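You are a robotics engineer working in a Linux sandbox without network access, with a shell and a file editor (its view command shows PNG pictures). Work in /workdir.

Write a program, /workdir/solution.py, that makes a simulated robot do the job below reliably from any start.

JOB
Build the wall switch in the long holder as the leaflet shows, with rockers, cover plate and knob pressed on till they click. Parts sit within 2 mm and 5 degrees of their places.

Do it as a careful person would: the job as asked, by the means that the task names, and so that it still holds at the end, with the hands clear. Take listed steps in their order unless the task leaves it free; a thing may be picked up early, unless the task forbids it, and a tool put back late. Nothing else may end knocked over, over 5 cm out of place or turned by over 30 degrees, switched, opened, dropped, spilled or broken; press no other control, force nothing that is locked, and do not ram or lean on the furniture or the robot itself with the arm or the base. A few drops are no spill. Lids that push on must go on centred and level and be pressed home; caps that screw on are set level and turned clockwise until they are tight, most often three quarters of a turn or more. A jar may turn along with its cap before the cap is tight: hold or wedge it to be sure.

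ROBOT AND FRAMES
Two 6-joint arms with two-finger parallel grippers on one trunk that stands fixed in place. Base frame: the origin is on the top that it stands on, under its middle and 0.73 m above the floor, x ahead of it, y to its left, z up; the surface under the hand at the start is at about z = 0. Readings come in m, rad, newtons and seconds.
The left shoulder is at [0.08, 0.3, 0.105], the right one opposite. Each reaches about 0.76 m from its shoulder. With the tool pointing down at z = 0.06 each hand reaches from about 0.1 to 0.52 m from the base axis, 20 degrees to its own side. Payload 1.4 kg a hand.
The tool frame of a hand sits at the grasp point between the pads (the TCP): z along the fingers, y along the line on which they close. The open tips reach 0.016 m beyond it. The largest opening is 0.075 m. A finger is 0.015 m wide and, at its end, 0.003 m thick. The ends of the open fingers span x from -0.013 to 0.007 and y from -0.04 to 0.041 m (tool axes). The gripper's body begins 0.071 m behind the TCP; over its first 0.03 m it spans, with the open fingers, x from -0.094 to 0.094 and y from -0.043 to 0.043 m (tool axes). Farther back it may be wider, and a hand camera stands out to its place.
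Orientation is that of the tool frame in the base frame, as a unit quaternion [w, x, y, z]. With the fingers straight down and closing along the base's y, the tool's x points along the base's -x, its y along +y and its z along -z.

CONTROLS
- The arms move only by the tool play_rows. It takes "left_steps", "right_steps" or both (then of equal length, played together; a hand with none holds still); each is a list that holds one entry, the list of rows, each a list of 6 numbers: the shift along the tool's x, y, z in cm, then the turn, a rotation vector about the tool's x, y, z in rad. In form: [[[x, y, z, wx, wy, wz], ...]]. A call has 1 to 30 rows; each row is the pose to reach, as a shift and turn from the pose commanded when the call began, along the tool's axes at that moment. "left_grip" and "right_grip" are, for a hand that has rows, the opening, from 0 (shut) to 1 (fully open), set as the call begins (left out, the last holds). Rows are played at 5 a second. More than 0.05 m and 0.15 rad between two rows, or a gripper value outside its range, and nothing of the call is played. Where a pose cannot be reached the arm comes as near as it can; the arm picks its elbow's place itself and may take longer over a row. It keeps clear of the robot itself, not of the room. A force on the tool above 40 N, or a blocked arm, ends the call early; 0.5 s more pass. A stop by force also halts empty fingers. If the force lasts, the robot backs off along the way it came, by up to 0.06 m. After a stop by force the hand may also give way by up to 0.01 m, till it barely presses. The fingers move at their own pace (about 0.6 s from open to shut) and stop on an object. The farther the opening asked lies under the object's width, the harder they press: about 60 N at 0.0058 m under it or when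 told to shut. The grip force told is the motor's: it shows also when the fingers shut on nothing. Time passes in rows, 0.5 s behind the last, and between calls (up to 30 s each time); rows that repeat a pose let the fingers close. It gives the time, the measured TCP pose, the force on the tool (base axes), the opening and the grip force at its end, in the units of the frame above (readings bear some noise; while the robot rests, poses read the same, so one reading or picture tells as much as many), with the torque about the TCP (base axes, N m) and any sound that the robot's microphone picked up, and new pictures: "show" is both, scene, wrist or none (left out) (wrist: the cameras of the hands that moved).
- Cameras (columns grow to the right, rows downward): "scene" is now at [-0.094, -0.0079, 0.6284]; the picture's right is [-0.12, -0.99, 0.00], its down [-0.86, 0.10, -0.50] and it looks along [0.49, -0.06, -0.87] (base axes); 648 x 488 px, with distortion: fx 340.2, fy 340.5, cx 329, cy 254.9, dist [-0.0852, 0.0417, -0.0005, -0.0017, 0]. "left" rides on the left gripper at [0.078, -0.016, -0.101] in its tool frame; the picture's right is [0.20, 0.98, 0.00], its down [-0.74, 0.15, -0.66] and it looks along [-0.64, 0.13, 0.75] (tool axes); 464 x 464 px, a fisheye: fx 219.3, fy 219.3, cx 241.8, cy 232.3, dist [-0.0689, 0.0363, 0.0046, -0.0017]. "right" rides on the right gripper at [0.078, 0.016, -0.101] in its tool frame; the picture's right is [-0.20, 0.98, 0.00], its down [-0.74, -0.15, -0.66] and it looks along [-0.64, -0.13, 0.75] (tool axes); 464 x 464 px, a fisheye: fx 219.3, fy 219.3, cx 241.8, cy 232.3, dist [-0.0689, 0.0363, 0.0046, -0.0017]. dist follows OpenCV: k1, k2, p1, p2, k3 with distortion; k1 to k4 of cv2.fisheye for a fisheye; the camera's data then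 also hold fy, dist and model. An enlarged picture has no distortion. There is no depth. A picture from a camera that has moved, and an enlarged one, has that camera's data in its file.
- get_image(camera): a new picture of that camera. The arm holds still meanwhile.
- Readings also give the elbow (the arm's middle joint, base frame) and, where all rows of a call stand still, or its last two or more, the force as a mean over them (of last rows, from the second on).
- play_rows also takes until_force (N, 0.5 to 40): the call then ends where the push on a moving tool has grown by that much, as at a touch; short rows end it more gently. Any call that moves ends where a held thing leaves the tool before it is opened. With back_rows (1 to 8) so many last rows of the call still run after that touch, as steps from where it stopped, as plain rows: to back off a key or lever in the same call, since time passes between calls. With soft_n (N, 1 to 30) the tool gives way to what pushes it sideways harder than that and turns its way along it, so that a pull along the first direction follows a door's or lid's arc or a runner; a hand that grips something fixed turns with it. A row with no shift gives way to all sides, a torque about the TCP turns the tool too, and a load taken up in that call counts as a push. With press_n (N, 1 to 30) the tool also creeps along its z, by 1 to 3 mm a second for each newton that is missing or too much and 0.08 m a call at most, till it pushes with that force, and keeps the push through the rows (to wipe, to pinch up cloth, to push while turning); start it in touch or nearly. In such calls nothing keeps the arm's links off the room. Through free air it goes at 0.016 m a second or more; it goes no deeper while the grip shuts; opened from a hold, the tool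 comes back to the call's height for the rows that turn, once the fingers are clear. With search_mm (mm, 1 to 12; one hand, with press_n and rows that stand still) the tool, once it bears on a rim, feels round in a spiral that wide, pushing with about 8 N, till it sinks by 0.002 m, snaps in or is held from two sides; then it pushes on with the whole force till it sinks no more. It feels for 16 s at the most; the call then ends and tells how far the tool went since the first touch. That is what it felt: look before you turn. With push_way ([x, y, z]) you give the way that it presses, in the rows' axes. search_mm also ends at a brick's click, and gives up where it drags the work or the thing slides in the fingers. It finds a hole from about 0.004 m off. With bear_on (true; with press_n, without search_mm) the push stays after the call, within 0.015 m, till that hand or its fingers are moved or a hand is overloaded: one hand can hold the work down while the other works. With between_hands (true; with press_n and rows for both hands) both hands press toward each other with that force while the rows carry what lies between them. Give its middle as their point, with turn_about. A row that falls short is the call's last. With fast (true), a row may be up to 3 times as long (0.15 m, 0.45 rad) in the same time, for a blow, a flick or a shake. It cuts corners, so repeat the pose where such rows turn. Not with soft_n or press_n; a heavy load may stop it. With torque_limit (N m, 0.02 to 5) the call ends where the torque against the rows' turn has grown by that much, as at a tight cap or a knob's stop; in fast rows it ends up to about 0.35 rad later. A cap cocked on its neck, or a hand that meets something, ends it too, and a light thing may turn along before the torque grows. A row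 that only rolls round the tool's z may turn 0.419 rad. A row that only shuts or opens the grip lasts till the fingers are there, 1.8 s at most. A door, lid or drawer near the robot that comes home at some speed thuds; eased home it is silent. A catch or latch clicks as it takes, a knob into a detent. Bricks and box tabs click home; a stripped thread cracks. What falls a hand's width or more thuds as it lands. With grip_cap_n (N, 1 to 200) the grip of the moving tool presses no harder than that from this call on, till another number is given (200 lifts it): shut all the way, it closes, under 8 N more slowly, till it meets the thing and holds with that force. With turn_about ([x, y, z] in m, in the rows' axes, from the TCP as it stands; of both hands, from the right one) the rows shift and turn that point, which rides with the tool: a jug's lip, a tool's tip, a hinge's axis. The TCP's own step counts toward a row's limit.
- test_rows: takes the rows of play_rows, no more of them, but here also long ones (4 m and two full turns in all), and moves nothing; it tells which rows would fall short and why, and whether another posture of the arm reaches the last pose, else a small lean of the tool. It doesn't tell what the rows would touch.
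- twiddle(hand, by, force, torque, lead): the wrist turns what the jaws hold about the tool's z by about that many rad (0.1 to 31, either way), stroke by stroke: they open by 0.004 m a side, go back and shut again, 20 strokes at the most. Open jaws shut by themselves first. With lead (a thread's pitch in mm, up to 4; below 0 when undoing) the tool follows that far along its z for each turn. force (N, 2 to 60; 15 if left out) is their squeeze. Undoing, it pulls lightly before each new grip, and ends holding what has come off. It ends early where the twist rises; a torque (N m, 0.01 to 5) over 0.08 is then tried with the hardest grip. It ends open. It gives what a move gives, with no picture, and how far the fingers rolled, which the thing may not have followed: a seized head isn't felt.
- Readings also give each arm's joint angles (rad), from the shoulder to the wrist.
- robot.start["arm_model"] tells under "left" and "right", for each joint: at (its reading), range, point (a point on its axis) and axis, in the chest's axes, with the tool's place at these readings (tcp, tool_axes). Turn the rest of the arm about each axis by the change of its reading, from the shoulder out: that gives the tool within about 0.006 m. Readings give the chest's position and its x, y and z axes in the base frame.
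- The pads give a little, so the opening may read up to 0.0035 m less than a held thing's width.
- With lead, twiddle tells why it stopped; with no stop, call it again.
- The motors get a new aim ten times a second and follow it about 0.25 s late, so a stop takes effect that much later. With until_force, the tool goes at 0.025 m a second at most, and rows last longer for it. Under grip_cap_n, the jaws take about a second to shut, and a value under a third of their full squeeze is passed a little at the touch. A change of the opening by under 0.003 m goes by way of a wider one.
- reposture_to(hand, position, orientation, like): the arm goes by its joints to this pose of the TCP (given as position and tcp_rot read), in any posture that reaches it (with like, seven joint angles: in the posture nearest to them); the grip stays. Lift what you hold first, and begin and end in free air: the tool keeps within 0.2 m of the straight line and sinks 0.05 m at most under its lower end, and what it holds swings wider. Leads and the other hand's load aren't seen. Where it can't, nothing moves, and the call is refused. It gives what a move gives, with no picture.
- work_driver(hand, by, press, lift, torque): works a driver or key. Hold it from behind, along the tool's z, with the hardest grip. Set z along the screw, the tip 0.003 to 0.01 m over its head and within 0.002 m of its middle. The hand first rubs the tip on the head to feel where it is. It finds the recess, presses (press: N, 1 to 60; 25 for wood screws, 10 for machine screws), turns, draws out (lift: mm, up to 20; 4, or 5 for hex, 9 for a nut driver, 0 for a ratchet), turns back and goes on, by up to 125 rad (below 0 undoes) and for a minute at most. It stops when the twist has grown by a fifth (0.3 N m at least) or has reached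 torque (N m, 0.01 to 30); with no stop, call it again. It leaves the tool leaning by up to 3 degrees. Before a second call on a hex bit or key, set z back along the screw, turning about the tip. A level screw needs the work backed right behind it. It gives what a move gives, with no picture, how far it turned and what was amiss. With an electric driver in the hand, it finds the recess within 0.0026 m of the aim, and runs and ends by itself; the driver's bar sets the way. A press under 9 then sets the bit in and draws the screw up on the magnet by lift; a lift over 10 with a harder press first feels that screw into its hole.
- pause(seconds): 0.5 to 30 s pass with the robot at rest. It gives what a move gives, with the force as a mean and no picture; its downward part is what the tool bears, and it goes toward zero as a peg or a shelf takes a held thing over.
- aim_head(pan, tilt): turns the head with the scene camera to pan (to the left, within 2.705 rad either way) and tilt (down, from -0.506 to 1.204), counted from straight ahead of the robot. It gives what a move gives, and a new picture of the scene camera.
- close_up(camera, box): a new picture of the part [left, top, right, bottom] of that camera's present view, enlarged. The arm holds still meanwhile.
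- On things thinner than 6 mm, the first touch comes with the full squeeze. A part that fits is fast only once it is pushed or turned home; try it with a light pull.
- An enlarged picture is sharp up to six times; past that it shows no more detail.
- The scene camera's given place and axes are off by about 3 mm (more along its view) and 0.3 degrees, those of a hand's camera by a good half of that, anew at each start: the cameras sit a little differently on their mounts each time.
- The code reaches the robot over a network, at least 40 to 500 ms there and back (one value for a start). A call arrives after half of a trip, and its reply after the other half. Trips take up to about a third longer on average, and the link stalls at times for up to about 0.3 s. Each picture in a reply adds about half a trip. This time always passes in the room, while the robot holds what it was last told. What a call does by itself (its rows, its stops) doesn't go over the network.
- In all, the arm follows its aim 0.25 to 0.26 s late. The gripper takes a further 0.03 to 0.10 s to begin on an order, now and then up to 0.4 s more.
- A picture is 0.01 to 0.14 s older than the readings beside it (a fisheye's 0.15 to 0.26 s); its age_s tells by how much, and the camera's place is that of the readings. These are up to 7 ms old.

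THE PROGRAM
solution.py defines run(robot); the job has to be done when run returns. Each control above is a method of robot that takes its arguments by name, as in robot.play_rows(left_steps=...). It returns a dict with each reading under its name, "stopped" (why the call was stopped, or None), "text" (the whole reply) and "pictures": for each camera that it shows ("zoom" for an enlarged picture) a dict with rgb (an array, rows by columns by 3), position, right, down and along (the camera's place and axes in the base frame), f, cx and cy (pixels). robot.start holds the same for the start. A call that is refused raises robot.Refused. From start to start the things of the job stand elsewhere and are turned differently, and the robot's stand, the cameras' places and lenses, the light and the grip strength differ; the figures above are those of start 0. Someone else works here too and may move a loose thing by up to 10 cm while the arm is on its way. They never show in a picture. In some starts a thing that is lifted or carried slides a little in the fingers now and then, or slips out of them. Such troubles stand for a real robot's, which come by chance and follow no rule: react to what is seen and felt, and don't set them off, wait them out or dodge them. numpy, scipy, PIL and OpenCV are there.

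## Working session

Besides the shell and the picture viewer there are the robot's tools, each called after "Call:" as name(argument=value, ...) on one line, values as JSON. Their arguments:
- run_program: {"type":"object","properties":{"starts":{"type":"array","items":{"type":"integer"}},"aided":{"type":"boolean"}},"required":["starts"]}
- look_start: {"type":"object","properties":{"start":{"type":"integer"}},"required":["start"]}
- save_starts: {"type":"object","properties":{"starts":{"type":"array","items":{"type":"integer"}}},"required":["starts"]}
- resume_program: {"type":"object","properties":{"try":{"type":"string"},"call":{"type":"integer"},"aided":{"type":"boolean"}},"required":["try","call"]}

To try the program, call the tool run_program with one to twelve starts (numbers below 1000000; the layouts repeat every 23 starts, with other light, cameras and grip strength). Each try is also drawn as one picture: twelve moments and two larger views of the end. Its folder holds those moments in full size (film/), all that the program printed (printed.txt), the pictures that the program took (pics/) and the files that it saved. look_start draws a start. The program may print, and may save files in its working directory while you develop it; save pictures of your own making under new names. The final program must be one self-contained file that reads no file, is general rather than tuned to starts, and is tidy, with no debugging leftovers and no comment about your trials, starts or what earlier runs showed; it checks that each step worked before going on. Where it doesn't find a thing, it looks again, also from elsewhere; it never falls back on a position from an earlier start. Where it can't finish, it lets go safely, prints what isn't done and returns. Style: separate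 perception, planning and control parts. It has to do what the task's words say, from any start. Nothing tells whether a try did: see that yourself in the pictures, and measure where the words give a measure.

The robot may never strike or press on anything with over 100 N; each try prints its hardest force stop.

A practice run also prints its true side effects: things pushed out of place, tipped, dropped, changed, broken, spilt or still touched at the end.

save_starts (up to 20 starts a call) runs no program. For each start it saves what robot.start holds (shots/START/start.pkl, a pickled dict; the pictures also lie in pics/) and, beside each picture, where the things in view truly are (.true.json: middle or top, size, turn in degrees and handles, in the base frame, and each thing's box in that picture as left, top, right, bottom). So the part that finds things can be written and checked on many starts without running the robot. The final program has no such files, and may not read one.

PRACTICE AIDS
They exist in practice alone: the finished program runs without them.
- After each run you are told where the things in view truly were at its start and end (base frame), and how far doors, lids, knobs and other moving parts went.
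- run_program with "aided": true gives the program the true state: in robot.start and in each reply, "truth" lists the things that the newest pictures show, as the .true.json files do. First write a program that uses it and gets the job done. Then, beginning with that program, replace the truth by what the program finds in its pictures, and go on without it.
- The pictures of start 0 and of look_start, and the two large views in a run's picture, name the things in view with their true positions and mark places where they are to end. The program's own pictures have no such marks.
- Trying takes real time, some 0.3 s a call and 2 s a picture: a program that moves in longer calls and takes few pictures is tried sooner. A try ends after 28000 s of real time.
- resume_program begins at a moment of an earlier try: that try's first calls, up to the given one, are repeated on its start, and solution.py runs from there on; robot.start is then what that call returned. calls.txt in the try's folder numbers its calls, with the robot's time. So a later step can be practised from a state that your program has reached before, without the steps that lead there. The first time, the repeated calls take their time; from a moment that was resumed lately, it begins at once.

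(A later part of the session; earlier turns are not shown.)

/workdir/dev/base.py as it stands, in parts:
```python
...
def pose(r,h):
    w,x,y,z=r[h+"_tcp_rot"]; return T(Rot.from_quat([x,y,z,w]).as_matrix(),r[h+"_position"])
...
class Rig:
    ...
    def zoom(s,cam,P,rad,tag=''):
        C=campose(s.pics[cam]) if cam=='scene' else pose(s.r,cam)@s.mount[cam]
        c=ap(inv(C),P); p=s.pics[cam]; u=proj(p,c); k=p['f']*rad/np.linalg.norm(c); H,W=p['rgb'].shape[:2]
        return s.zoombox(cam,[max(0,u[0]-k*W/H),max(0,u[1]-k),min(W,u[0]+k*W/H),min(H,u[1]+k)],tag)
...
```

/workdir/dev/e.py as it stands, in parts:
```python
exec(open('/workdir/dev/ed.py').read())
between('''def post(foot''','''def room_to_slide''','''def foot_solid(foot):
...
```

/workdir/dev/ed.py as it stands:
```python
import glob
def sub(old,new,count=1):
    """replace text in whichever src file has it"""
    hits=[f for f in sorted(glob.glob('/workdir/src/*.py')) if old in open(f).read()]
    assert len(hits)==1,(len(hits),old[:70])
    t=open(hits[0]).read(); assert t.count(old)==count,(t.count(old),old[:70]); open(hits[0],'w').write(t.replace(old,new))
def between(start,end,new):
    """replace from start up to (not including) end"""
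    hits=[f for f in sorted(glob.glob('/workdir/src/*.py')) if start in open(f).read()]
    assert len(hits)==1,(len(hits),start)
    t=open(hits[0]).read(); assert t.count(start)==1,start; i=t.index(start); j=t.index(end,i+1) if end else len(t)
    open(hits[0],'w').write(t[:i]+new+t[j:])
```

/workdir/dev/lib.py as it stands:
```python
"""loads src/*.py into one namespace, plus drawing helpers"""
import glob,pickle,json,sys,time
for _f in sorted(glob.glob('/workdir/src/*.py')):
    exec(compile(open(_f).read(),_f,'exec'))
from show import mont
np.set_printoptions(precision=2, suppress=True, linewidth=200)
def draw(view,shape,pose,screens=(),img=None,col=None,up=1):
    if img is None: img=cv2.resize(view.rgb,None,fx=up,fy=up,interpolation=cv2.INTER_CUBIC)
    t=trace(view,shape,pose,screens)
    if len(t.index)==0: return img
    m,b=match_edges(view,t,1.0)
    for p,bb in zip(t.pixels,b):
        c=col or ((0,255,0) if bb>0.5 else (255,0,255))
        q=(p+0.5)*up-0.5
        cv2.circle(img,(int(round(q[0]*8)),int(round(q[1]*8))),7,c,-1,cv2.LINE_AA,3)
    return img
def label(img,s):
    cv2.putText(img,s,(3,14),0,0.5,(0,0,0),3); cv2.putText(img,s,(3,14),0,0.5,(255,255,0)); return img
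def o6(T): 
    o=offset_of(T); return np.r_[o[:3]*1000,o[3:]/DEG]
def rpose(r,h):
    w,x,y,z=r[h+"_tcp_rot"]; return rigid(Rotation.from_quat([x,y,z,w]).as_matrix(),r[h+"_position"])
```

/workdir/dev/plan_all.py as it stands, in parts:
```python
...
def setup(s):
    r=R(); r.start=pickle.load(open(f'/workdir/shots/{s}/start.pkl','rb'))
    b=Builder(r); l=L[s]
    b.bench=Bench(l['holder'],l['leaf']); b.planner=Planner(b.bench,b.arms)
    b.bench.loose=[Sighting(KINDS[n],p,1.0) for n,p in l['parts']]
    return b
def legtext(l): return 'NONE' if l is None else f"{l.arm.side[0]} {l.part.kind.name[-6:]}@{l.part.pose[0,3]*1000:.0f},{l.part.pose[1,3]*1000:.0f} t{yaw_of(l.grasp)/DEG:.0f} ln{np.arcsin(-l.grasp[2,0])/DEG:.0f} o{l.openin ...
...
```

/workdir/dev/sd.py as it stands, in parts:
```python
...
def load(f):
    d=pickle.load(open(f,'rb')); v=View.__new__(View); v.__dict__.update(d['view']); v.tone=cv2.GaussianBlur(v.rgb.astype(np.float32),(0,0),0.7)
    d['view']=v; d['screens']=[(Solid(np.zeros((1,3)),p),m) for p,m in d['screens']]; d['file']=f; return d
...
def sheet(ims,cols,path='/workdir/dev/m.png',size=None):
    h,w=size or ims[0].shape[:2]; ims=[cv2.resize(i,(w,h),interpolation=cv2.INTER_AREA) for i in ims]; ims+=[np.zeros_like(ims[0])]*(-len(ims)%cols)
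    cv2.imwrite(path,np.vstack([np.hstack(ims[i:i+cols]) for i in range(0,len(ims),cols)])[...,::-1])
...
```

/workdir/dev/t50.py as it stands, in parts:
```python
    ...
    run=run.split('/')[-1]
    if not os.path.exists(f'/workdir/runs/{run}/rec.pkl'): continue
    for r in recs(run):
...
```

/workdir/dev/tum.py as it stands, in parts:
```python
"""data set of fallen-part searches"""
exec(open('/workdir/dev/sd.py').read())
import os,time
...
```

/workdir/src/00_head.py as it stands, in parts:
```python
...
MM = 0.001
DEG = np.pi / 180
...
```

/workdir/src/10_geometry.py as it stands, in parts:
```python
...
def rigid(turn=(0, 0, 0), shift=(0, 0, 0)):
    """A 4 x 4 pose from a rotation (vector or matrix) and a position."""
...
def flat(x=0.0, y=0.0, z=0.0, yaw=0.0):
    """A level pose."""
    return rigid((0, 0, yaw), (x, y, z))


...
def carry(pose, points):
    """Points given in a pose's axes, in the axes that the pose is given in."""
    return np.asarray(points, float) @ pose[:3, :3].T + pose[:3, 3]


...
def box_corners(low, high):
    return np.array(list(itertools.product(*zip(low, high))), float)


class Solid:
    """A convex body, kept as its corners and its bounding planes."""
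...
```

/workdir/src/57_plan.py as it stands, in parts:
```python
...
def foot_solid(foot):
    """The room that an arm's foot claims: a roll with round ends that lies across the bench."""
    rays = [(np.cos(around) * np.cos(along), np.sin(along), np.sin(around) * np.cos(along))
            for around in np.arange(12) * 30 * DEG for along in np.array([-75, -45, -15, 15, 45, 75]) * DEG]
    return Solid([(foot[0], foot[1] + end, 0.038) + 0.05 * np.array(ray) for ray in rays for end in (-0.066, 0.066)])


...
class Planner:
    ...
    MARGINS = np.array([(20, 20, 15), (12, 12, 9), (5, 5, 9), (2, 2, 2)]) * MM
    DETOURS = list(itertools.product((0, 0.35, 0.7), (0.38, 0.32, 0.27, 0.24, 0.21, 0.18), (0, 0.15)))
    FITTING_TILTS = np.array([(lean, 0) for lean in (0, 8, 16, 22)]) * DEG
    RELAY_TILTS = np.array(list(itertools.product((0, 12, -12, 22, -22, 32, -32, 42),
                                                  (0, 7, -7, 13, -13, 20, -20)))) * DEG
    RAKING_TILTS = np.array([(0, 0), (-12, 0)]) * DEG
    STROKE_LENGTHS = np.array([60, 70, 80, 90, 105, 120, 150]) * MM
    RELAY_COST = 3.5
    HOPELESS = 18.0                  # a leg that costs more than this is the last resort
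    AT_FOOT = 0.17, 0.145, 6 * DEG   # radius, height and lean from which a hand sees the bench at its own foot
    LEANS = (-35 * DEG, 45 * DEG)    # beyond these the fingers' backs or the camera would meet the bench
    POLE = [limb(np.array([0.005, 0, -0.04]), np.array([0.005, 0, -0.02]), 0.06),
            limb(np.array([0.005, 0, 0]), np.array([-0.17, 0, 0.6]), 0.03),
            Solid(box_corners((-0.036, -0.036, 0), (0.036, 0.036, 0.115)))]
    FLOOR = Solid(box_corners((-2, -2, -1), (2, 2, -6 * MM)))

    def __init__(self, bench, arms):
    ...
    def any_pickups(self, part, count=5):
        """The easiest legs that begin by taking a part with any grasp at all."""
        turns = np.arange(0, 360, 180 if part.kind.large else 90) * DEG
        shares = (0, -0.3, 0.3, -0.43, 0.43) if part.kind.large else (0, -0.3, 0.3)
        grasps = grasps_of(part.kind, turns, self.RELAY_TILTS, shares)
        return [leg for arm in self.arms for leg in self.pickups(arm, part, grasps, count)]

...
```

```bash
cd /workdir && sed -n '/^133 .*LEG/,/== 5/p' runs/034_start119/log.txt | grep -v "watch\|CONFIRM\|PUSH\|find \[" | cut -c1-230; grep -h "LEG.*body 3[0-9],-1[67]" runs/02[3-6]*/log.txt | cut -c1-150
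```

```text
133 410.1 LEG left plate 380,263 1.00 turn 0 lean -0 cant 0 open 75 cost 3.5 RELAY [ 180. -100. -150.] 35.5s
135 445.2   locate [0.9] miss [ 0.5  0.4 86.3  0.2 -0.3 -0.1] moved [ 0.4 -0.1 -0. ] jump [ 1.2 -0.9 -1.1  0.2  0.2  0. ]
137 448.5   locate [0.96] miss [ 1.   0.4 26.3  0.1 -0.3 -0. ] moved [-0.8  0.1 -0. ] jump [ 0.1  0.  -0.2  0.  -0.1 -0. ]
139 451.0   locate [0.96] miss [-0.3  0.3  0.7 -0.   0.4 -0. ] moved [-0.1 -0.1  0.1] jump [-0.2 -0.1 -0.1  0.  -0.1  0. ]
141 454.0   got 59.1 hold [ 0.7 -0.  -0.6 -0.  -0.5  0. ] err [-3.8 -7.6 -0.3  0.9 -0.5  0. ]
143 458.8   bring [0.94] hold [ 0.4  0.3 -0.6  0.1 -0.6 -0.1]
148 467.0   set down []
148 467.0 LEG right plate 180,-100 1.00 turn 0 lean -0 cant 0 open 75 cost 0.0 STROKE [[-64, -181, 14], [-64, -181, 14], [23, -160, 14], [19, -146, 14]] blade 52 part to [ 115. -158.] cost 7.6 39.9s
152 511.7 wake right err [  9.4 -11.2   2.9  -1.5   3.2  -0.2] [0.94]
154 516.2   locate [0.94] miss [ 3.   2.5 84.8  0.5 -0.6 -0.2] moved [-0.6 -1.3  0. ] jump [ 2.2 -1.4 -0.4  0.2  0.5 -0.2]
156 519.5   locate [0.94] miss [ 0.4  0.5 26.2 -0.2 -0.2  0.1] moved [ 0.3 -0.6  0. ] jump [ 0.2 -0.1 -0.3 -0.1  0.1 -0.1]
158 522.0   locate [0.93] miss [-0.3  0.1  0.8 -0.4 -0.1  0.2] moved [ 0.2 -0.2  0. ] jump [ 0.1 -0.   0.1 -0.1  0.1 -0. ]
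160 525.1   got 59.3 hold [-0.  -0.  -0.4  0.   0.2 -0. ] err [  8.  -12.    0.9  -0.2   3.9  -0.5]
160 525.1    route right [-0.11 -0.19  0.1 ] [0.02 0.02 0.01] None 3.0s
160 525.1    route right [-0.11 -0.19  0.1 ] [0.01 0.01 0.01] None 4.0s
160 525.1    route right [-0.11 -0.19  0.1 ] [0.01 0.01 0.01] None 4.2s
160 525.1    route right [-0.11 -0.19  0.1 ] [0. 0. 0.] 20 2.4s
162 545.3   bring [0.84] hold [ 0.1 -0.4 -0.5  0.   0.2 -0.3]
163 545.3   glimpse False [0.48] jump [0. 0. 0. 0. 0. 0.]
165 548.2   glimpse False [0.57] jump [0. 0. 0. 0. 0. 0.]
166 550.7 !! SETBACK in glimpse : the right camera does not look that way []
168 555.9   touch [ -63.3 -181.2    2.6    0.2    0.1   13.2]
174 566.0   park  [ 220. -120.    0.    0.   -0.  120.] lean -0
174 566.0    route right [ 0.25 -0.17  0.1 ] [0.02 0.02 0.01] None 10.0s
174 566.0    route right [ 0.25 -0.17  0.1 ] [0.01 0.01 0.01] None 6.8s
174 566.0    route right [ 0.25 -0.17  0.1 ] [0.01 0.01 0.01] None 6.3s
174 566.0    route right [ 0.25 -0.17  0.1 ] [0. 0. 0.] 35 3.8s
177 608.6   bring [0.93] hold [ 0.1  0.1 -0.4  0.   0.1 -0.2]
182 616.3   set down []
185 622.8   RAKED
185 622.8 LEG right body 115,-150 0.77 turn 180 lean -0 cant 0 open 56 cost 2.6 0.1s
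187 628.0   locate [0.99] miss [-1.5  2.  73.6 -0.1  0.7  1.2] moved [-0.6 -0.1 -0.6] jump [ 1.1  0.5  1.2 -0.2  0.5 -0.2]
189 631.0   locate [1.0] miss [ 0.1 -0.7 28.2 -0.   0.1  0.1] moved [0.  0.2 0. ] jump [ 0.3 -0.   0.1 -0.   0.1 -0. ]
191 633.4   locate [1.0] miss [-0.5  0.4 -0.3  0.   0.  -0.2] moved [-0.   0.3 -0.1] jump [ 0.2 -0.1  0.3 -0.   0.  -0. ]
193 636.4   got 39.3 hold [ 0.2  0.   1.2 -0.  -0.   0. ] err [13.7  1.1  1.7 -2.9  2.6 -0.6]
195 640.0   bring [0.98] hold [ 0.3  0.   1.5 -0.1  0.2  0.3]
204 651.6 == 5 dimmer module
131 388.5 LEG left body 32,-171 0.98 turn 90 lean -0 cant -20 open 31 cost 11.6 RELAY [220.   0.  30.] 6.1s
136 406.6 LEG left body 31,-169 0.98 turn -94 lean 11 cant 20 open 31 cost 11.7 RELAY [220.   0. 150.] 6.2s
143 432.9 LEG right body 33,-171 0.98 turn 86 lean -11 cant -20 open 31 cost 12.2 RELAY [220.   0. 180.] 6.4s
```

```bash
cd /workdir && export OMP_NUM_THREADS=1 OPENBLAS_NUM_THREADS=1 && head -40 dev/plan_all.py; grep -n "foot" snap/s8/57_plan.py | head; cat src/27_hand.py
```

```text
import sys; sys.path.insert(0,'/workdir/dev')
exec(open('/workdir/dev/lib.py').read())
L=pickle.load(open('/workdir/dev/layouts.pkl','rb'))
KINDS={k.name:k for k in (FRAME,BODY,DIMMER,SLIDER,RED_ROCKER,WHITE_ROCKER,COVER,KNOB)}
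class R: pass
def setup(s):
    r=R(); r.start=pickle.load(open(f'/workdir/shots/{s}/start.pkl','rb'))
    b=Builder(r); l=L[s]
    b.bench=Bench(l['holder'],l['leaf']); b.planner=Planner(b.bench,b.arms)
    b.bench.loose=[Sighting(KINDS[n],p,1.0) for n,p in l['parts']]
    return b
def legtext(l): return 'NONE' if l is None else f"{l.arm.side[0]} {l.part.kind.name[-6:]}@{l.part.pose[0,3]*1000:.0f},{l.part.pose[1,3]*1000:.0f} t{yaw_of(l.grasp)/DEG:.0f} ln{np.arcsin(-l.grasp[2,0])/DEG:.0f} o{l.opening*1000:.0f} c{l.cost:.1f}"+(f" RELAY{o6(l.spot)[[0,1,5]].round()}" if l.spot is not None else '')
if __name__=='__main__':
  for s in map(int,sys.argv[1:]) if len(sys.argv)>1 else range(23):
    b=setup(s); out=[]; t=time.time()
    for seat in b.bench.empty:
        for k in range(3):
            leg=b.planner.next_leg(seat)
            if leg is None or leg.cost>1.7: out.append(legtext(leg)+(' '+seat.kind.name if leg is None else ''))
            if leg is None: break
            if leg.spot is None: b.bench.loose.remove(leg.part); break
            leg.part.pose=leg.spot
        seat.pose=seat.place
    print(s,'%.0fs'%(time.time()-t),' | '.join(out),flush=True)
def put(b,arm,p):
    q=arm.linkage.angles_for(p); r=b.rig.readings=dict(b.rig.readings)
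    r[arm.side+'_position']=p[:3,3]; r[arm.side+'_tcp_rot']=np.roll(Rotation.from_matrix(p[:3,:3]).as_quat(),1); r[arm.side+'_joint angles']=np.insert(q,2,0)
63:        feet = [arm.linkage.foot * (1, 1, 0) for arm in arms]
64:        self.stand = [*self.POLE, *(Solid(foot + box_corners((-0.037, -0.104, -0.01), (0.037, 0.104, 0.071)))
65:                                    for foot in feet)]
81:        foot, shoulder, elbow, knuckle, motor = arm.linkage.forward(angles)[1][:5]
85:        upper_arm = np.vstack([np.linspace(foot * (1, 1, 0), shoulder, 4), np.linspace(shoulder, elbow, 8)])
155:        footprint = [(x, y, 2 * MM) for x in np.linspace(-half[0], half[0], 9 if part.kind.large else 3)
163:                if obstacles.clearance(balls_of(carry(pose, footprint), 0)) > room:
174:        return 0.55 * self.bench.holder[:3, 3] + 0.45 * arm.linkage.foot
201:        between = np.mean([arm.linkage.foot for arm in self.arms], axis=0) + (0.17, 0, 0)
238:        """A tool pose shifted till the wrist is within a radius of the arm's foot, and no nearer than the least."""
TIP = 16 * MM
WIDEST = 75 * MM
FINGER_FRONT = 7.3
# Along a finger, in millimetres of the tool's axes: z, x of its slanted back, its thickness.
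FINGER_PROFILE = ((16, -5, 2.6), (0, -20, 6.5), (-25, -40, 15), (-43, -60, 24), (-56, -94, 30), (-72, -94, 30))


def finger_sections(opening, side):
    """The four corners of each cross-section of one finger, in the tool's axes."""
    return np.array([[(x, side * (opening / MM / 2 + out), z) for x in (FINGER_FRONT, back) for out in (0, thick)]
                     for z, back, thick in FINGER_PROFILE]) * MM


FINGER_SOLIDS = {side: [Solid(finger_sections(0, side)[rows].reshape(-1, 3)) for rows in ([0, 1], [1, 2, 3], [3, 4, 5])]
                 for side in (-1, 1)}
PALM = Solid(box_corners((-94, -55, -110), (10, 55, -66)) * MM)


def hand_solids(opening):
    return [PALM] + [solid.moved(flat(y=side * opening / 2))
                     for side, solids in FINGER_SOLIDS.items() for solid in solids]


def between_pads(kind, hold):
    """A part's pose in the tool's axes as the pads leave it: in the middle between them, and square to them."""
    axes = hold[:3, :3].T
    across = unit(hold[1, :2] @ axes[:2]) if kind.round else max([*axes, *-axes], key=lambda axis: axis[1])
    turn = rigid(np.cross(across, (0, 1, 0)))[:3, :3] @ hold[:3, :3]
    return rigid(turn, hold[:3, 3] * (1, 0, 1))


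def finger_skin():
    """Points spread over the outside and the edges of a shut finger on the tool's +y side."""
    sections = finger_sections(0, 1)
    levels = np.vstack([np.linspace(low, high, count, endpoint=False)
                        for low, high, count in zip(sections, sections[1:], (4, 4, 5, 3, 1))])
    outside = np.linspace(levels[:, 1], levels[:, 3], 4).reshape(-1, 3)
    return np.vstack([outside, levels[:, 0], levels[:, 2]])


FINGER_SKIN = finger_skin()
PALM_SKIN = np.array(list(itertools.product(np.linspace(-94, 10, 5), np.linspace(-50, 50, 5), (-66, -88, -110)))) * MM
WRIST_BALLS = balls_of([(-0.044, 0, z) for z in (-0.11, -0.145, -0.18)], 0.038)


def hand_balls(opening, camera, load=()):
    """The hand, its camera and the points of a load as balls in the tool's axes."""
    finger = FINGER_SKIN + (0, opening / 2, 0)
    points = np.vstack([finger, finger * (1, -1, 1), PALM_SKIN, np.reshape(load, (-1, 3))])
    return np.vstack([balls_of(points, 0), WRIST_BALLS, balls_of(camera + (0, 0, -0.014), 0.027)])


def fingers_shape(opening):
    """The fingers' outline as the hand's own camera sees it, in the tool's axes."""
    shape = Shape(0.6)
    front, end = (1, 0, 0), (0, 0, 1)
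    for side in (-1, 1):
        def at(x, out, z):
            return x, side * (opening / MM / 2 + out), z
        inner = (0, -side, 0)
        shape.line(at(FINGER_FRONT, 0.5, 16), at(FINGER_FRONT, 2.0, 16), front, end, radius=1.5, weight=4)
        shape.line(at(FINGER_FRONT, 3.13, 14), at(FINGER_FRONT, 5.59, 0), front, (0, side, 0))
        shape.line(at(FINGER_FRONT, 6.46, -8), at(FINGER_FRONT, 11.66, -22), front, (0, side, 0.3), weight=0.5)
        shape.line(at(5, 0.23, 16), at(-3, 0.24, 16), end, inner)
        shape.line(at(-8, 0.24, 13), at(-26, 0.77, -7), (-1, 0, 1), inner, weight=0.5)
    return shape
```

```bash
cd /workdir && export OMP_NUM_THREADS=1 OPENBLAS_NUM_THREADS=1 && cat > dev/t60.py <<'E'
import sys; __name__='x'
exec(open('/workdir/dev/plan_all.py').read())
def capsule(r):
    def f(foot):
        rays = [(np.cos(around) * np.cos(along), np.sin(along), np.sin(around) * np.cos(along))
            for around in np.arange(12) * 30 * DEG for along in np.array([-75, -45, -15, 15, 45, 75]) * DEG]
        return Solid([(foot[0], foot[1] + end, 0.038) + r * np.array(ray) for ray in rays for end in (-0.066, 0.066)])
    return f
box=lambda foot:Solid(foot*(1,1,0) + box_corners((-0.037, -0.104, -0.01), (0.037, 0.104, 0.071)))
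for name in sys.argv[1:]:
    foot_solid=box if name=='box' else capsule(float(name))
    b=setup(4); p=min(b.bench.loose,key=lambda p:p.pose[0,3]); p0=p.pose.copy(); print(name,p0[:2,3])
    for dx,dy in ((0,0),(0,-3),(0,-6),(0,-9),(5,-4),(-5,-4)):
        p.pose=flat(dx*MM,dy*MM)@p0
        L_=sorted(b.planner.any_pickups(p,2),key=cost_of)
        print('  ',dx,dy,[legtext(l)+' cant%.0f'%(np.arcsin(l.grasp[2,1])/DEG) for l in L_[:2]],flush=True)
E
(python dev/t60.py box 0.05 > /tmp/a.txt 2>&1 &); python dev/t60.py 0.047 0.044 > /tmp/b.txt 2>&1; sleep 8; cat /tmp/a.txt /tmp/b.txt; grep -l "body 3[0-9],-1[67]" runs/0*/log.txt | while read f; do echo $f; grep -A12 "LEG.*body 3[0-9],-1[67]" $f | grep "LEG\|got\|#\|SETB" | cut -c1-150; done
```

```text
box [ 0.04 -0.17]
   0 0 ['l h body@36,-170 t-90 ln-0 o31 c7.3 cant-20', 'l h body@36,-170 t-94 ln-11 o31 c8.2 cant-20']
   0 -3 ['l h body@36,-173 t-90 ln-0 o31 c9.4 cant-20', 'l h body@36,-173 t-90 ln-0 o31 c9.5 cant-20']
   0 -6 ['l h body@36,-176 t-90 ln-0 o31 c11.6 cant-20', 'l h body@36,-176 t-90 ln-0 o31 c11.8 cant-20']
   0 -9 ['l h body@36,-179 t-90 ln-0 o31 c14.0 cant-20', 'l h body@36,-179 t-94 ln-11 o31 c14.5 cant-20']
   5 -4 ['l h body@41,-174 t-90 ln-0 o31 c10.0 cant-20', 'l h body@41,-174 t-90 ln-0 o31 c10.2 cant-20']
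   -5 -4 ['l h body@31,-174 t-90 ln-0 o31 c10.0 cant-20', 'l h body@31,-174 t86 ln11 o31 c10.1 cant20']
0.05 [ 0.04 -0.17]
   0 0 ['l h body@36,-170 t-90 ln-0 o31 c10.3 cant-20', 'r h body@36,-170 t94 ln-11 o31 c10.9 cant20']
   0 -3 ['r h body@36,-173 t94 ln-11 o31 c13.0 cant20', 'r h body@36,-173 t94 ln-11 o31 c13.4 cant20']
   0 -6 ['r h body@36,-176 t94 ln-11 o31 c15.1 cant20', 'r h body@36,-176 t98 ln-21 o31 c16.4 cant20']
   0 -9 []
   5 -4 ['r h body@41,-174 t98 ln-21 o31 c17.0 cant20', 'r h body@41,-174 t102 ln-30 o31 c19.0 cant20']
   -5 -4 ['r h body@31,-174 t94 ln-11 o31 c11.7 cant20', 'r h body@31,-174 t94 ln-11 o31 c12.2 cant20']
0.047 [ 0.04 -0.17]
   0 0 ['l h body@36,-170 t-90 ln-0 o31 c8.0 cant-20', 'l h body@36,-170 t-90 ln-0 o31 c8.8 cant-13']
   0 -3 ['l h body@36,-173 t-90 ln-0 o31 c10.4 cant-20', 'r h body@36,-173 t94 ln-11 o31 c10.8 cant20']
   0 -6 ['r h body@36,-176 t94 ln-11 o31 c12.8 cant20', 'r h body@36,-176 t94 ln-11 o31 c13.2 cant20']
   0 -9 ['r h body@36,-179 t94 ln-11 o31 c14.9 cant20', 'r h body@36,-179 t98 ln-21 o31 c16.2 cant20']
   5 -4 ['l h body@41,-174 t-90 ln-0 o31 c12.1 cant-20', 'r h body@41,-174 t94 ln-11 o31 c13.1 cant20']
   -5 -4 ['r h body@31,-174 t94 ln-11 o31 c9.9 cant20', 'r h body@31,-174 t93 ln-12 o31 c9.9 cant13']
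0.044 [ 0.04 -0.17]
   0 0 ['l h body@36,-170 t-90 ln-0 o31 c6.5 cant-13', 'r h body@36,-170 t-90 ln-0 o31 c6.5 cant-13']
   0 -3 ['l h body@36,-173 t-90 ln-0 o31 c8.1 cant-20', 'l h body@36,-173 t-90 ln-0 o31 c8.7 cant-13']
   0 -6 ['l h body@36,-176 t-90 ln-0 o31 c10.5 cant-20', 'r h body@36,-176 t94 ln-11 o31 c10.8 cant20']
   0 -9 ['r h body@36,-179 t94 ln-11 o31 c12.6 cant20', 'r h body@36,-179 t94 ln-11 o31 c12.9 cant20']
   5 -4 ['l h body@41,-174 t-90 ln-0 o31 c9.7 cant-20', 'l h body@41,-174 t90 ln-0 o31 c10.7 cant13']
   -5 -4 ['l h body@31,-174 t-90 ln-0 o31 c8.0 cant-20', 'r h body@31,-174 t93 ln-12 o31 c8.1 cant13']
runs/014_start27/log.txt
runs/018_start50/log.txt
109 158.8 LEG right body 35,-172 0.99 turn 90 lean -0 open 31 cost 10.7 RELAY [ 220.    0. -150.] 2.6s
115 181.4    #  right hand out of reach, approached as far as the arm can: row 16 (row 16: the arm would meet the robot's body; short by 0.01 m and 0.
115 181.4 !! SETBACK in fetch : the right arm was stopped: it has no room there []
115 181.4 LEG right body 35,-172 0.99 turn -90 lean -0 open 31 cost 10.8 RELAY [220.   0.  90.] 2.3s
117 193.4    # stopped in row 12 (right hand): the force on the tool passed its limit at 44 N (the readings are from after the stop) (hand on the robo
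117 193.4 !! SETBACK in fetch : the right arm was stopped: stopped in row 12 (right hand): the force on the tool passed its limit at 44 N (the reading
117 193.4 LEG left body 35,-172 0.99 turn 85 lean -21 open 38 cost 12.3 RELAY [220.   0. -90.] 2.2s
118 202.4    #  stops so far: 1, the hardest at 44 N
119 209.0    #  stops so far: 1, the hardest at 44 N
120 209.8    #  stops so far: 1, the hardest at 44 N
121 216.5    #  stops so far: 1, the hardest at 44 N
122 219.3    #  left hand out of reach, approached as far as the arm can: row 11 (row 11: the arm would meet the robot's body; short by 0.012 m and 0.
122 219.3 !! SETBACK in fetch : the left arm was stopped: it has no room there []
122 219.3 LEG right body 35,-172 0.99 turn 85 lean -21 open 38 cost 12.3 RELAY [220.   0.  30.] 2.2s
123 228.1    #  stops so far: 1, the hardest at 44 N
124 231.2    #  stops so far: 1, the hardest at 44 N
125 237.9    #  stops so far: 1, the hardest at 44 N
127 239.0    # stopped in row 2 (right hand): the force on the tool passed its limit at 57 N (the readings are from after the stop) (hand on the robot
127 239.0 !! SETBACK in grab : the right arm was stopped: stopped in row 2 (right hand): the force on the tool passed its limit at 57 N (the readings 
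127 239.0 LEG right body 31,-172 0.99 turn -95 lean 21 open 38 cost 12.6 RELAY [220.   0.  30.] 2.1s
128 247.8    #  right hand out of reach, approached as far as the arm can: row 1 (row 1: the arm would meet the robot's body; short by 0.031 m and 0.0
128 247.8 !! SETBACK in fetch : the right arm was stopped: it has no room there []
128 247.8 LEG right body 31,-172 0.99 turn 95 lean 21 open 31 cost 13.3 RELAY [ 220.    0. -150.] 2.2s
129 254.7    #  stops so far: 2, the hardest at 57 N
131 257.1    #  stops so far: 2, the hardest at 57 N
133 258.4    #  stops so far: 2, the hardest at 57 N
134 259.6    #  stops so far: 2, the hardest at 57 N
134 259.6   got 21.5 hold [-3.   0.  -0.3  0.  12.9 -0. ] err [ -4.  -16.1   6.7   4.3   1.7  -1.7]
135 266.4    #  stops so far: 2, the hardest at 57 N
136 267.2    #  stops so far: 2, the hardest at 57 N
138 268.8    #  stops so far: 2, the hardest at 57 N
139 269.9    #  stops so far: 2, the hardest at 57 N
runs/021_start4/log.txt
114 222.8 LEG left body 37,-166 0.96 turn 90 lean -0 cant -20 open 31 cost 10.4 RELAY [220.   0.  30.] 5.0s
117 239.0    #  left hand out of reach, approached as far as the arm can: row 7 (row 7: the arm would meet the robot's body; short by 0.004 m and 0.0 
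119 241.0    #  left hand out of reach, approached as far as the arm can: row 1 (row 1: the arm would meet the robot's body; short by 0.03 m and 0.017
119 241.0 !! SETBACK in grab : the left arm was stopped: it has no room there []
119 241.0 LEG right body 36,-165 0.96 turn 87 lean -12 cant -13 open 31 cost 10.4 RELAY [220.   0.  30.] 6.0s
131 281.0   got 21.7 hold [-2.7 -0.2  0.4 -0.7 12.9  0.1] err [-4.  -5.9 -2.   1.4  2.7 -0.6]
138 296.2 LEG left body 220,2 1.00 turn 0 lean -0 cant 0 open 56 cost 0.0 0.1s
runs/022_start4/log.txt
154 418.7 LEG left body 37,-166 0.96 turn 90 lean -0 cant -20 open 38 cost 10.2 RELAY [220.   0.  30.] 5.0s
158 441.7    #  left hand out of reach, approached as far as the arm can: row 7 (row 7: the arm would meet the robot's body; short by 0.004 m and 0.0 
160 443.6    #  left hand out of reach, approached as far as the arm can: row 1 (row 1: the arm would meet the robot's body; short by 0.03 m and 0.017
160 443.6 !! SETBACK in grab : the left arm was stopped: it has no room there []
160 443.6 LEG right body 35,-166 0.96 turn 87 lean -12 cant -13 open 31 cost 10.5 RELAY [220.   0.  30.] 5.9s
173 491.6   got 21.8 hold [-2.7 -0.6  0.4 -0.4 12.9  0. ] err [-3.1 -7.1 -1.6  1.3  2.8 -0.5]
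180 506.9 LEG left body 221,0 1.00 turn 0 lean -0 cant 0 open 56 cost 0.0 0.2s
runs/022_start50/log.txt
107 166.5 LEG left body 35,-172 0.99 turn 90 lean -0 cant -20 open 31 cost 12.4 RELAY [220.   0.  30.] 6.3s
110 182.3    #  left hand out of reach, approached as far as the arm can: row 8 (row 8: the arm would meet the robot's body; short by 0.004 m and 0.01
112 183.4    #  left hand out of reach, approached as far as the arm can: row 1 (row 1: the arm would meet the robot's body; short by 0.028 m and 0.03
112 183.4 !! SETBACK in grab : the left arm was stopped: it has no room there []
112 183.4 LEG left body 32,-170 0.99 turn -94 lean 11 cant 20 open 31 cost 11.8 RELAY [220.   0. 120.] 6.2s
117 207.1    #  left hand out of reach, approached as far as the arm can: row 6 (row 6: the arm would meet the robot's body; short by 0.005 m and 0.01
119 208.3    #  left hand out of reach, approached as far as the arm can: row 1 (row 1: the arm would meet the robot's body; short by 0.031 m and 0.01
119 208.3 !! SETBACK in grab : the left arm was stopped: it has no room there []
119 208.3 LEG right body 34,-172 0.99 turn 86 lean -11 cant -20 open 31 cost 12.8 RELAY [ 220.    0. -150.] 6.3s
132 246.3   got 22.0 hold [-4.2 -0.3  0.4 -0.4 19.6  0.1] err [ -1.2 -11.7   0.8   2.2   2.6  -0.3]
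139 259.2 LEG left body 221,-1 1.00 turn 0 lean -0 cant 0 open 56 cost 0.0 0.1s
runs/026_start96/log.txt
131 388.5 LEG left body 32,-171 0.98 turn 90 lean -0 cant -20 open 31 cost 11.6 RELAY [220.   0.  30.] 6.1s
134 404.8    #  left hand out of reach, approached as far as the arm can: row 4 (row 4: the arm would meet the robot's body; short by 0.003 m and 0.03
136 406.6    #  left hand out of reach, approached as far as the arm can: row 1 (row 1: the arm would meet the robot's body; short by 0.029 m and 0.03
136 406.6 !! SETBACK in grab : the left arm was stopped: it has no room there []
136 406.6 LEG left body 31,-169 0.98 turn -94 lean 11 cant 20 open 31 cost 11.7 RELAY [220.   0. 150.] 6.2s
141 431.2    #  left hand out of reach, approached as far as the arm can: row 4 (row 4: the arm would meet the robot's body; short by 0.003 m and 0.03
143 432.9    #  left hand out of reach, approached as far as the arm can: row 1 (row 1: the arm would meet the robot's body; short by 0.032 m and 0.03
143 432.9 !! SETBACK in grab : the left arm was stopped: it has no room there []
143 432.9 LEG right body 33,-171 0.98 turn 86 lean -11 cant -20 open 31 cost 12.2 RELAY [220.   0. 180.] 6.4s
155 474.5   got 21.7 hold [-4.1 -0.7  0.7 -0.7 19.6  0.1] err [ -0.5 -10.9   1.1   2.4   2.5  -0. ]
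162 489.3 LEG left body 221,-0 1.00 turn 0 lean -0 cant 0 open 56 cost 0.0 0.1s
173 519.9   got 39.6 hold [ 0.3 -0.   0.4 -0.   0.5  0. ] err [ 4.2 -2.9 -0.5  0.8  0.9  0.1]
runs/034_start119/log.txt
```

```bash
cd /workdir && python - <<'E'
exec(open('dev/ed.py').read())
sub("0.038) + 0.05 * np.array(ray)","0.038) + 0.047 * np.array(ray)")
sub("HOPELESS = 18.0 ","HOPELESS = 20.0 ")
E
cat src/25_kit.py; ls runs/034_start106/pics | tail -8;  ls runs/034_start106/pics | head -12; ls runs/034_start106/film
```

```text
BAY_PITCH = 25.0


def holder_shape():
    size, top = (174.9, 95.1), 15.7
    shape = Shape(2.5).block(size, top, 5.6, 0.2).fill(size, 0, top - 5)
    shape.pocket((127.3, 54.9), top, 11)
    for sx, sy in itertools.product((-1, 1), repeat=2):
        shape.circle(6.8, top + 0.5, (sx * 79.6, sy * 40.6), weight=0.5)
    front = (0, -1, 0)
    label = [(x, -47.6, z) for x, z in ((-40.1, 3.2), (40.1, 3.2), (40.1, 11.9), (-40.1, 11.9))]
    for start, end in zip(label, label[1:] + label[:1]):
        shape.line(start, end, front, front, weight=0.5)
    return shape


def frame_shape():
    shape = Shape(2.0).block((126, 54), 12, 3.3, 0.2).fill((126, 54), 0, 12)
    for bay in range(4):
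        shape.pocket((22.75, 40.75), 12, 3, ((bay - 1.5) * BAY_PITCH, 0), floor_weight=0.15)
    for side in (-1, 1):
        shape.circle(4.2, 12, (side * 56, 0))
    return shape


def body_shape():
    shape = Shape(1.0).block((22, 40), 19, 1.5, 0.4).fill((22, 40), 0, 19)
    return shape.pocket((13.8, 28.8), 19, 14, bevel=0.45)


def dimmer_shape():
    housing = Shape(1.0).block((22, 40), 19, 1.5, 0.4).fill((22, 40), 0, 19)
    shaft = Shape(1.0).posts((5.9, 5.9), 19, 27.5, 2.95).circle(5.9, 28.8, slopes=(0, 90), radius=1.4, weight=0.5)
    return Group([(housing, np.eye(4)), (shaft.fill((6, 6), 19, 29), np.eye(4))])


def slider_shape():
    shape = Shape(0.8).block((12.9, 28), 10.4, 0.8, 0.25).fill((13, 28), 0, 10.6)
    shape.outline((6.9, 26.1), 10.5)
    for side in (-1, 1):
        shape.circle(4.9, 11, (0, side * 8.45), weight=0.5)
    return shape


def rocker_shape():
    size, half_x, half_y, crest, dip = (23.2, 40), 11.3, 19.75, 12.45, 9.25
    shape = Shape(1.0).posts(size, 0, 8, 1.0).fill(size, 0, 12)
    shape.outline(size, 0, trim=1, face=-1, wall=1, radius=0.4, weight=0.5)
    shape.outline((14.5, 29.65), 0, trim=1, face=-1, weight=0.5)
    shape.line((-half_x, 0, dip), (half_x, 0, dip), weight=0.6)
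    for sy in (-1, 1):
        slope = (0, sy * (dip - crest), half_y)
        shape.line((-half_x, sy * half_y, crest), (half_x, sy * half_y, crest), slope, (0, sy, 0), radius=0.2)
        for sx in (-1, 1):
            shape.line((sx * half_x, 0, dip), (sx * half_x, sy * half_y, crest), slope, (sx, 0, 0), radius=0.2)
    return shape


def cover_shape():
    shape = Shape(2.0).block((140, 60), 7.5, 5.3, 0.6)
    for side in (-1, 1):
        shape.fill((140, 9), 0, 8, (0, side * 25.5)).fill((20, 42), 0, 8, (side * 60, 0))
    return shape.pocket((100.1, 41.9), 7.5, 0.3, bevel=0.4)


def knob_shape():
    shape = Shape(0.8).posts((21.1, 21.1), 0, 11, 10.55).fill((20, 20), 0, 15).circle(15.0, 15.3)
    shape.circle(21.0, 12.3, slopes=(61, 90), radius=1.0).circle(17.7, 15.3, slopes=(0, 61), radius=1.0)
    return shape.circle(20.7, 0, slopes=(180, 90), radius=0.3, weight=0.7).circle(6.5, 0, slopes=(180, 180), weight=0.5)


def leaflet_shape():
    """The leaning board with its grid of steps; the origin is the middle of its lower edge."""
    lean = rigid((60 * DEG, 0, 0), (0, 0, 3))
    face = lean[:3, 2]
    shape = Shape(8.0)
    upright = [((x, 0), (x, 302)) for x in (-210, 210)] + [((x, 9), (x, 271)) for x in (-201, -67, 67, 201)]
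    level = [((-210, y), (210, y)) for y in (0, 302)] + [((-201, y), (201, y)) for y in (95.5, 183, 271)]
    for start, end in upright + level:
        shape.line(carry(lean, (*start, 0)), carry(lean, (*end, 0)), face, face)
    profile = ((-3, 0), (-3, 6), (148, 266), (156, 266), (190, 0))
    shape.solids.append(Solid(np.array([(x, y, z) for x in (-210, 210) for y, z in profile]) * MM))
    return shape


@dataclass(frozen=True)
class Tint:
    """The ranges of a colour: the logarithms of red over green and of red over blue, and green itself."""
    red: tuple = (-0.15, 0.22)
    warmth: tuple = (-0.3, 0.5)
    green: tuple = (0, 300)

    def fits(self, colour):
        red, green, blue = colour
        values = np.log(red / green), np.log(red / blue), green
        return all(low <= value <= high for value, (low, high) in zip(values, astuple(self)))


@dataclass(frozen=True, eq=False, repr=False)
class Kind:
    """A kind of part.  Its origin is the middle of its underside and it is fitted gripped across its y."""
    name: str
    shape: Shape
    size_mm: tuple
    face_mm: float          # height of the top face
    patch_mm: tuple         # (x from, x to, y from, y to): where, mirrored, the top shows its colour
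    tint: Tint
    tips_mm: float = 0.0    # how high above its underside the fingertips end
    entry_mm: float = 0.0   # how far above its seat it first meets what guides it
    clicks: bool = False
    round: bool = False
    righted: object = None          # of a part that lies tipped: its kind after a quarter turn back about y
    righted_axes: object = None     # the pose of that kind's axes in this one's

    @property
    def upright(self):
        return self.righted.upright if self.righted else self

    @property
    def upright_axes(self):
        return self.righted_axes @ self.righted.upright_axes if self.righted else np.eye(4)

    @property
    def size(self):
        return np.array(self.size_mm) * MM

    @property
    def radius(self):
        return np.hypot(*self.size[:2]) / 2

    @property
    def large(self):
        return self.radius > 50 * MM

    @property
    def corners(self):
        return box_corners(self.size * (-0.5, -0.5, 0), self.size * (0.5, 0.5, 1))

    @property
    def footprint(self):
        """Points spread over the ground that the part covers."""
        xs, ys = np.linspace(-0.5, 0.5, 11 if self.large else 3), np.linspace(-0.5, 0.5, 5)
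        return np.array([(x * self.size[0], y * self.size[1], 2 * MM) for x in xs for y in ys])

    def solids(self, pose):
        return [solid.moved(pose) for solid in self.shape.solids]


def tipped(kind, yaw=0.0):
    """The kind that a part is when it is turned by a yaw and then falls over by a quarter turn about y."""
    turn = rigid((0, np.pi / 2, 0)) @ flat(yaw=yaw)
    corners = carry(turn, kind.corners)
    middle = carry(turn, kind.shape.solids[0].corners.mean(axis=0))
    axes = flat(*-middle[:2], -corners[:, 2].min()) @ turn
    return replace(kind, shape=Group([(kind.shape, axes)]), size_mm=np.ptp(corners, axis=0) / MM,
                   tips_mm=max(2.5, (middle[2] - corners[:, 2].min()) / MM - 4),
                   round=kind.upright.round and not kind.round, righted=kind, righted_axes=axes)


@functools.cache
def stances(kind):
    """The ways in which a part may come to lie: upright, on its side, upside down, on its end."""
    side = tipped(kind)
    return [kind] if kind.large else [kind, side, tipped(side)] + ([] if kind.round else [tipped(kind, np.pi / 2)])


GREY, WHITE, DARK = Tint(), Tint(warmth=(-0.18, 0.5), green=(85, 300)), Tint((-0.25, 0.35), (-0.5, 0.7), (0, 150))
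BLUE, RED = Tint((-1.5, 0.08), (-3, -0.05)), Tint((0.25, 3), (0.1, 3))
OCHRE, BRASS = Tint((-0.06, 0.45), (-0.01, 1.4), (55, 300)), Tint((-0.08, 0.7), (-0.05, 3))
# For the colour of a part's top: the colour of the part as a whole, from any side.
BULK_TINTS = {GREY: Tint((-0.25, 0.3), (-0.4, 0.55)), WHITE: Tint((-0.2, 0.25), (-0.3, 0.5), (65, 300)), DARK: DARK,
              BLUE: Tint((-1.5, -0.08), (-3, -0.3)), RED: Tint((0.2, 3), (0.1, 3)),
              OCHRE: Tint((-0.08, 0.3), (0.17, 0.9)), BRASS: Tint((-0.28, 0.7), (-0.25, 3))}

HOLDER = Kind("holder", holder_shape(), (175, 95, 16), 15.7, (0, 70, 32, 44), GREY)
FRAME = Kind("switch frame", frame_shape(), (126, 54, 12), 12, (0, 58, 22, 25.5), GREY, 6, 5)
BODY = Kind("switch body", body_shape(), (22, 40, 19), 19, (0, 9, 16, 18.5), BLUE, 11, 9)
DIMMER = Kind("dimmer module", dimmer_shape(), (22, 40, 29), 19, (0, 9, 10, 18), OCHRE, 11, 9)
SLIDER = Kind("contact slider", slider_shape(), (13, 28, 11), 10.4, (0, 2, 0, 4.5), BRASS, 5.5, 5)
RED_ROCKER = Kind("red rocker", rocker_shape(), (23.2, 40, 12.4), 11, (0, 9, 3, 17), RED, 3, 6, True)
WHITE_ROCKER = Kind("white rocker", RED_ROCKER.shape, (23.2, 40, 12.4), 11, (0, 9, 3, 17), WHITE, 3, 6, True)
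COVER = Kind("cover plate", cover_shape(), (140, 60, 8), 7.5, (53, 66, 0, 26), WHITE, 1.5, 19.5, True)
KNOB = Kind("dimmer knob", knob_shape(), (21, 20.5, 15.3), 13, (6.2, 6.8, 6.2, 6.8), DARK, 4, 9, True, True)
LOOK_ALIKES = (DIMMER, WHITE_ROCKER)    # in warm light their colours differ little
LEAFLET = leaflet_shape()
346_zoom.json
346_zoom.png
348_zoom.json
348_zoom.png
350_zoom.json
350_zoom.png
355_zoom.json
355_zoom.png
000_left.json
000_left.png
000_right.json
000_right.png
000_scene.json
000_scene.png
002_zoom.json
002_zoom.png
004_zoom.json
004_zoom.png
005_scene.json
005_scene.png
00_0s.png
01_25s.png
02_54s.png
03_94s.png
04_120s.png
05_153s.png
06_193s.png
07_243s.png
08_316s.png
09_445s.png
10_550s.png
11_662s.png
```

```bash
cd /workdir && ls; ls runs/003_start0/pics runs/004_start2/pics | head -60; ls runs/034_start106/pics | sed -n 13,24p; ls dev/*.png | head -40
```

```text
dev
pics
runs
shots
snap
solution.py
src
start0
runs/003_start0/pics:
000_left.json
000_left.png
000_right.json
000_right.png
000_scene.json
000_scene.png
001_zoom.json
001_zoom.png
002_zoom.json
002_zoom.png
003_zoom.json
003_zoom.png
004_zoom.json
004_zoom.png
005_zoom.json
005_zoom.png
006_zoom.json
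006_zoom.png
007_zoom.json
007_zoom.png
008_zoom.json
008_zoom.png
009_zoom.json
009_zoom.png
010_zoom.json
010_zoom.png
011_zoom.json
011_zoom.png
012_zoom.json
012_zoom.png
013_zoom.json
013_zoom.png
015_zoom.json
015_zoom.png
016_zoom.json
016_zoom.png
017_zoom.json
017_zoom.png
018_zoom.json
018_zoom.png

runs/004_start2/pics:
000_left.json
000_left.png
000_right.json
000_right.png
000_scene.json
000_scene.png
006_zoom.json
006_zoom.png
007_zoom.json
007_zoom.png
011_scene.json
011_scene.png
012_zoom.json
012_zoom.png
013_zoom.json
013_zoom.png
014_zoom.json
014_zoom.png
dev/m.png
dev/m2.png
```

```bash
cd /workdir && cat runs/003_start0/calls.txt | cut -c1-120 | head -20; python - <<'E'
import cv2,glob,numpy as np
fs=sorted(glob.glob('/workdir/runs/003_start0/pics/*zoom.png'))
ims=[cv2.putText(cv2.resize(cv2.imread(f),(216,163)),f[-12:-9],(3,14),0,.5,(0,0,255)) for f in fs]; ims+=[ims[0]*0]*(-len(ims)%6)
cv2.imwrite('/workdir/dev/m.png',np.vstack([np.hstack(ims[i:i+6]) for i in range(0,len(ims),6)]))
E
```

```text
1 0.1 s close_up
2 0.6 s close_up
3 1.0 s close_up
4 1.4 s close_up
5 1.8 s close_up
6 2.2 s close_up
7 2.6 s close_up
8 3.0 s close_up
9 3.4 s close_up
10 3.8 s close_up
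11 4.2 s close_up
12 4.6 s close_up
13 5.0 s close_up
14 5.4 s close_up
15 5.8 s close_up
16 6.3 s close_up
17 6.7 s close_up
```

View /workdir/dev/m.png

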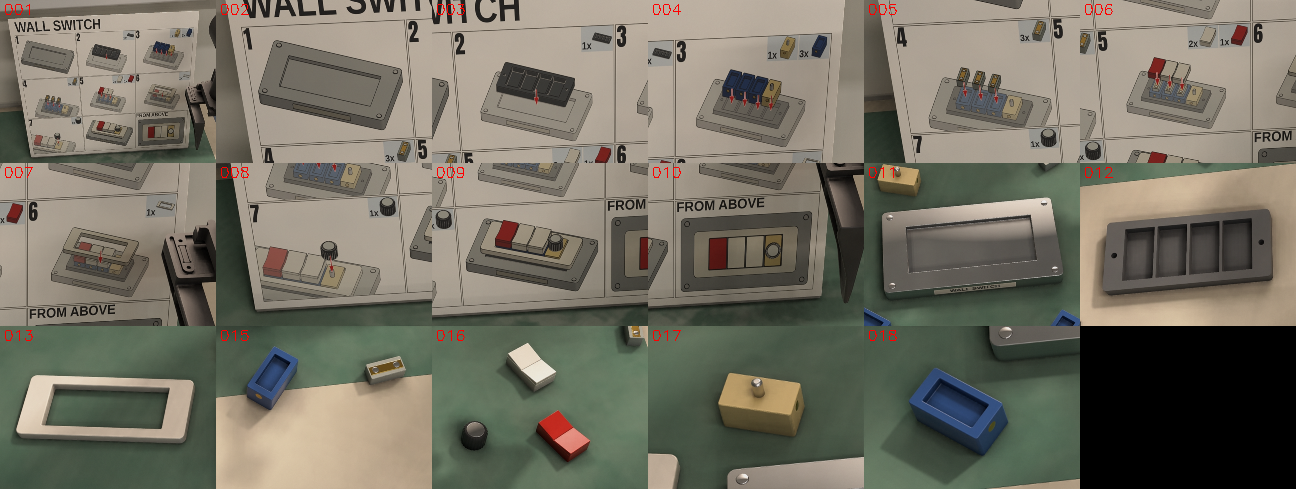

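```bash
cd /workdir && cat > dev/t61.py <<'E'
exec(open('/workdir/dev/sd.py').read())
import json
ims=[]
for run in sorted(glob.glob('/workdir/runs/034_*'))+sorted(glob.glob('/workdir/runs/026_*')):
    f=open(run+'/rec.pkl','rb'); R=[]
    for _ in range(30):
        r=pickle.load(f)
        if r['what']=='leaflet': R.append(r)
    r=max(R[1:],key=lambda r:r['support']); n=r['n']
    im=cv2.imread(f'{run}/pics/{n:03d}_zoom.png'); j=json.load(open(f'{run}/pics/{n:03d}_zoom.json'))
    lean=rigid((60*DEG,0,0),(0,0,.003))
    P=carry(r['pose']@lean,np.array([(-67,95,0),(201,95,0),(201,5,0),(-67,5,0)])*MM)
    px=P[:,:2]/P[:,2:]*j['f']+(j['cx'],j['cy'])
    H=cv2.getPerspectiveTransform(px.astype('f4'),np.float32([(0,0),(330,0),(330,110),(0,110)]))
    ims.append(cv2.putText(cv2.warpPerspective(im,H,(330,110),flags=cv2.INTER_CUBIC),run[-3:],(2,12),0,.45,(0,0,255))[...,::-1])
sheet(ims,4)
E
python dev/t61.py
```

```text
Traceback (most recent call last):
  File "/workdir/dev/t61.py", line 7, in <module>
    r=pickle.load(f)
EOFError: Ran out of input
```

View /workdir/dev/m.png

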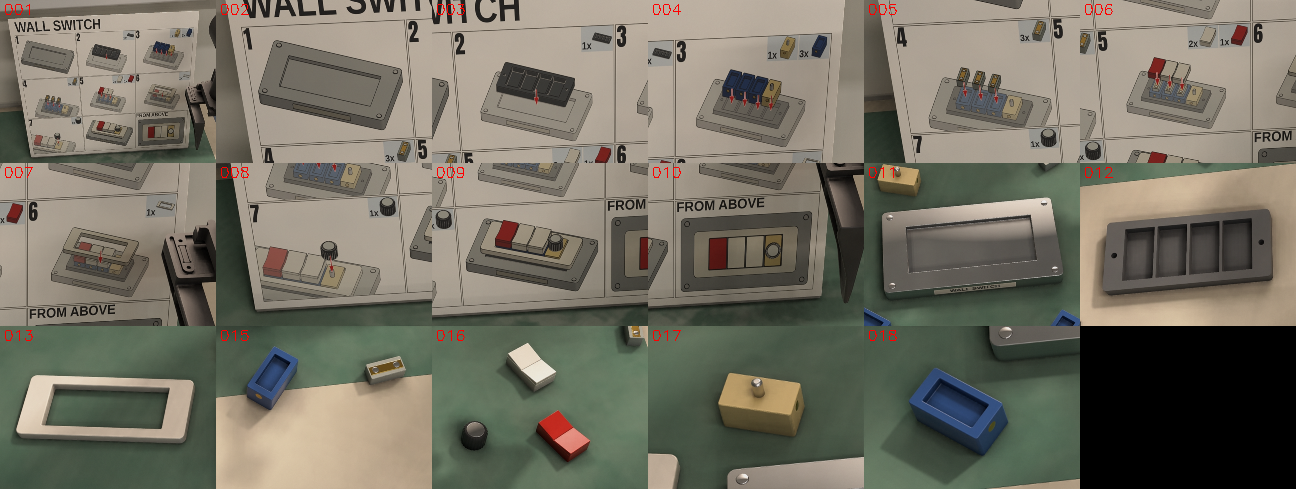

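```bash
cd /workdir && sed -i 's/for _ in range(30):/for _ in range(6):/' dev/t61.py && python dev/t61.py
```

```text
(no output)
```

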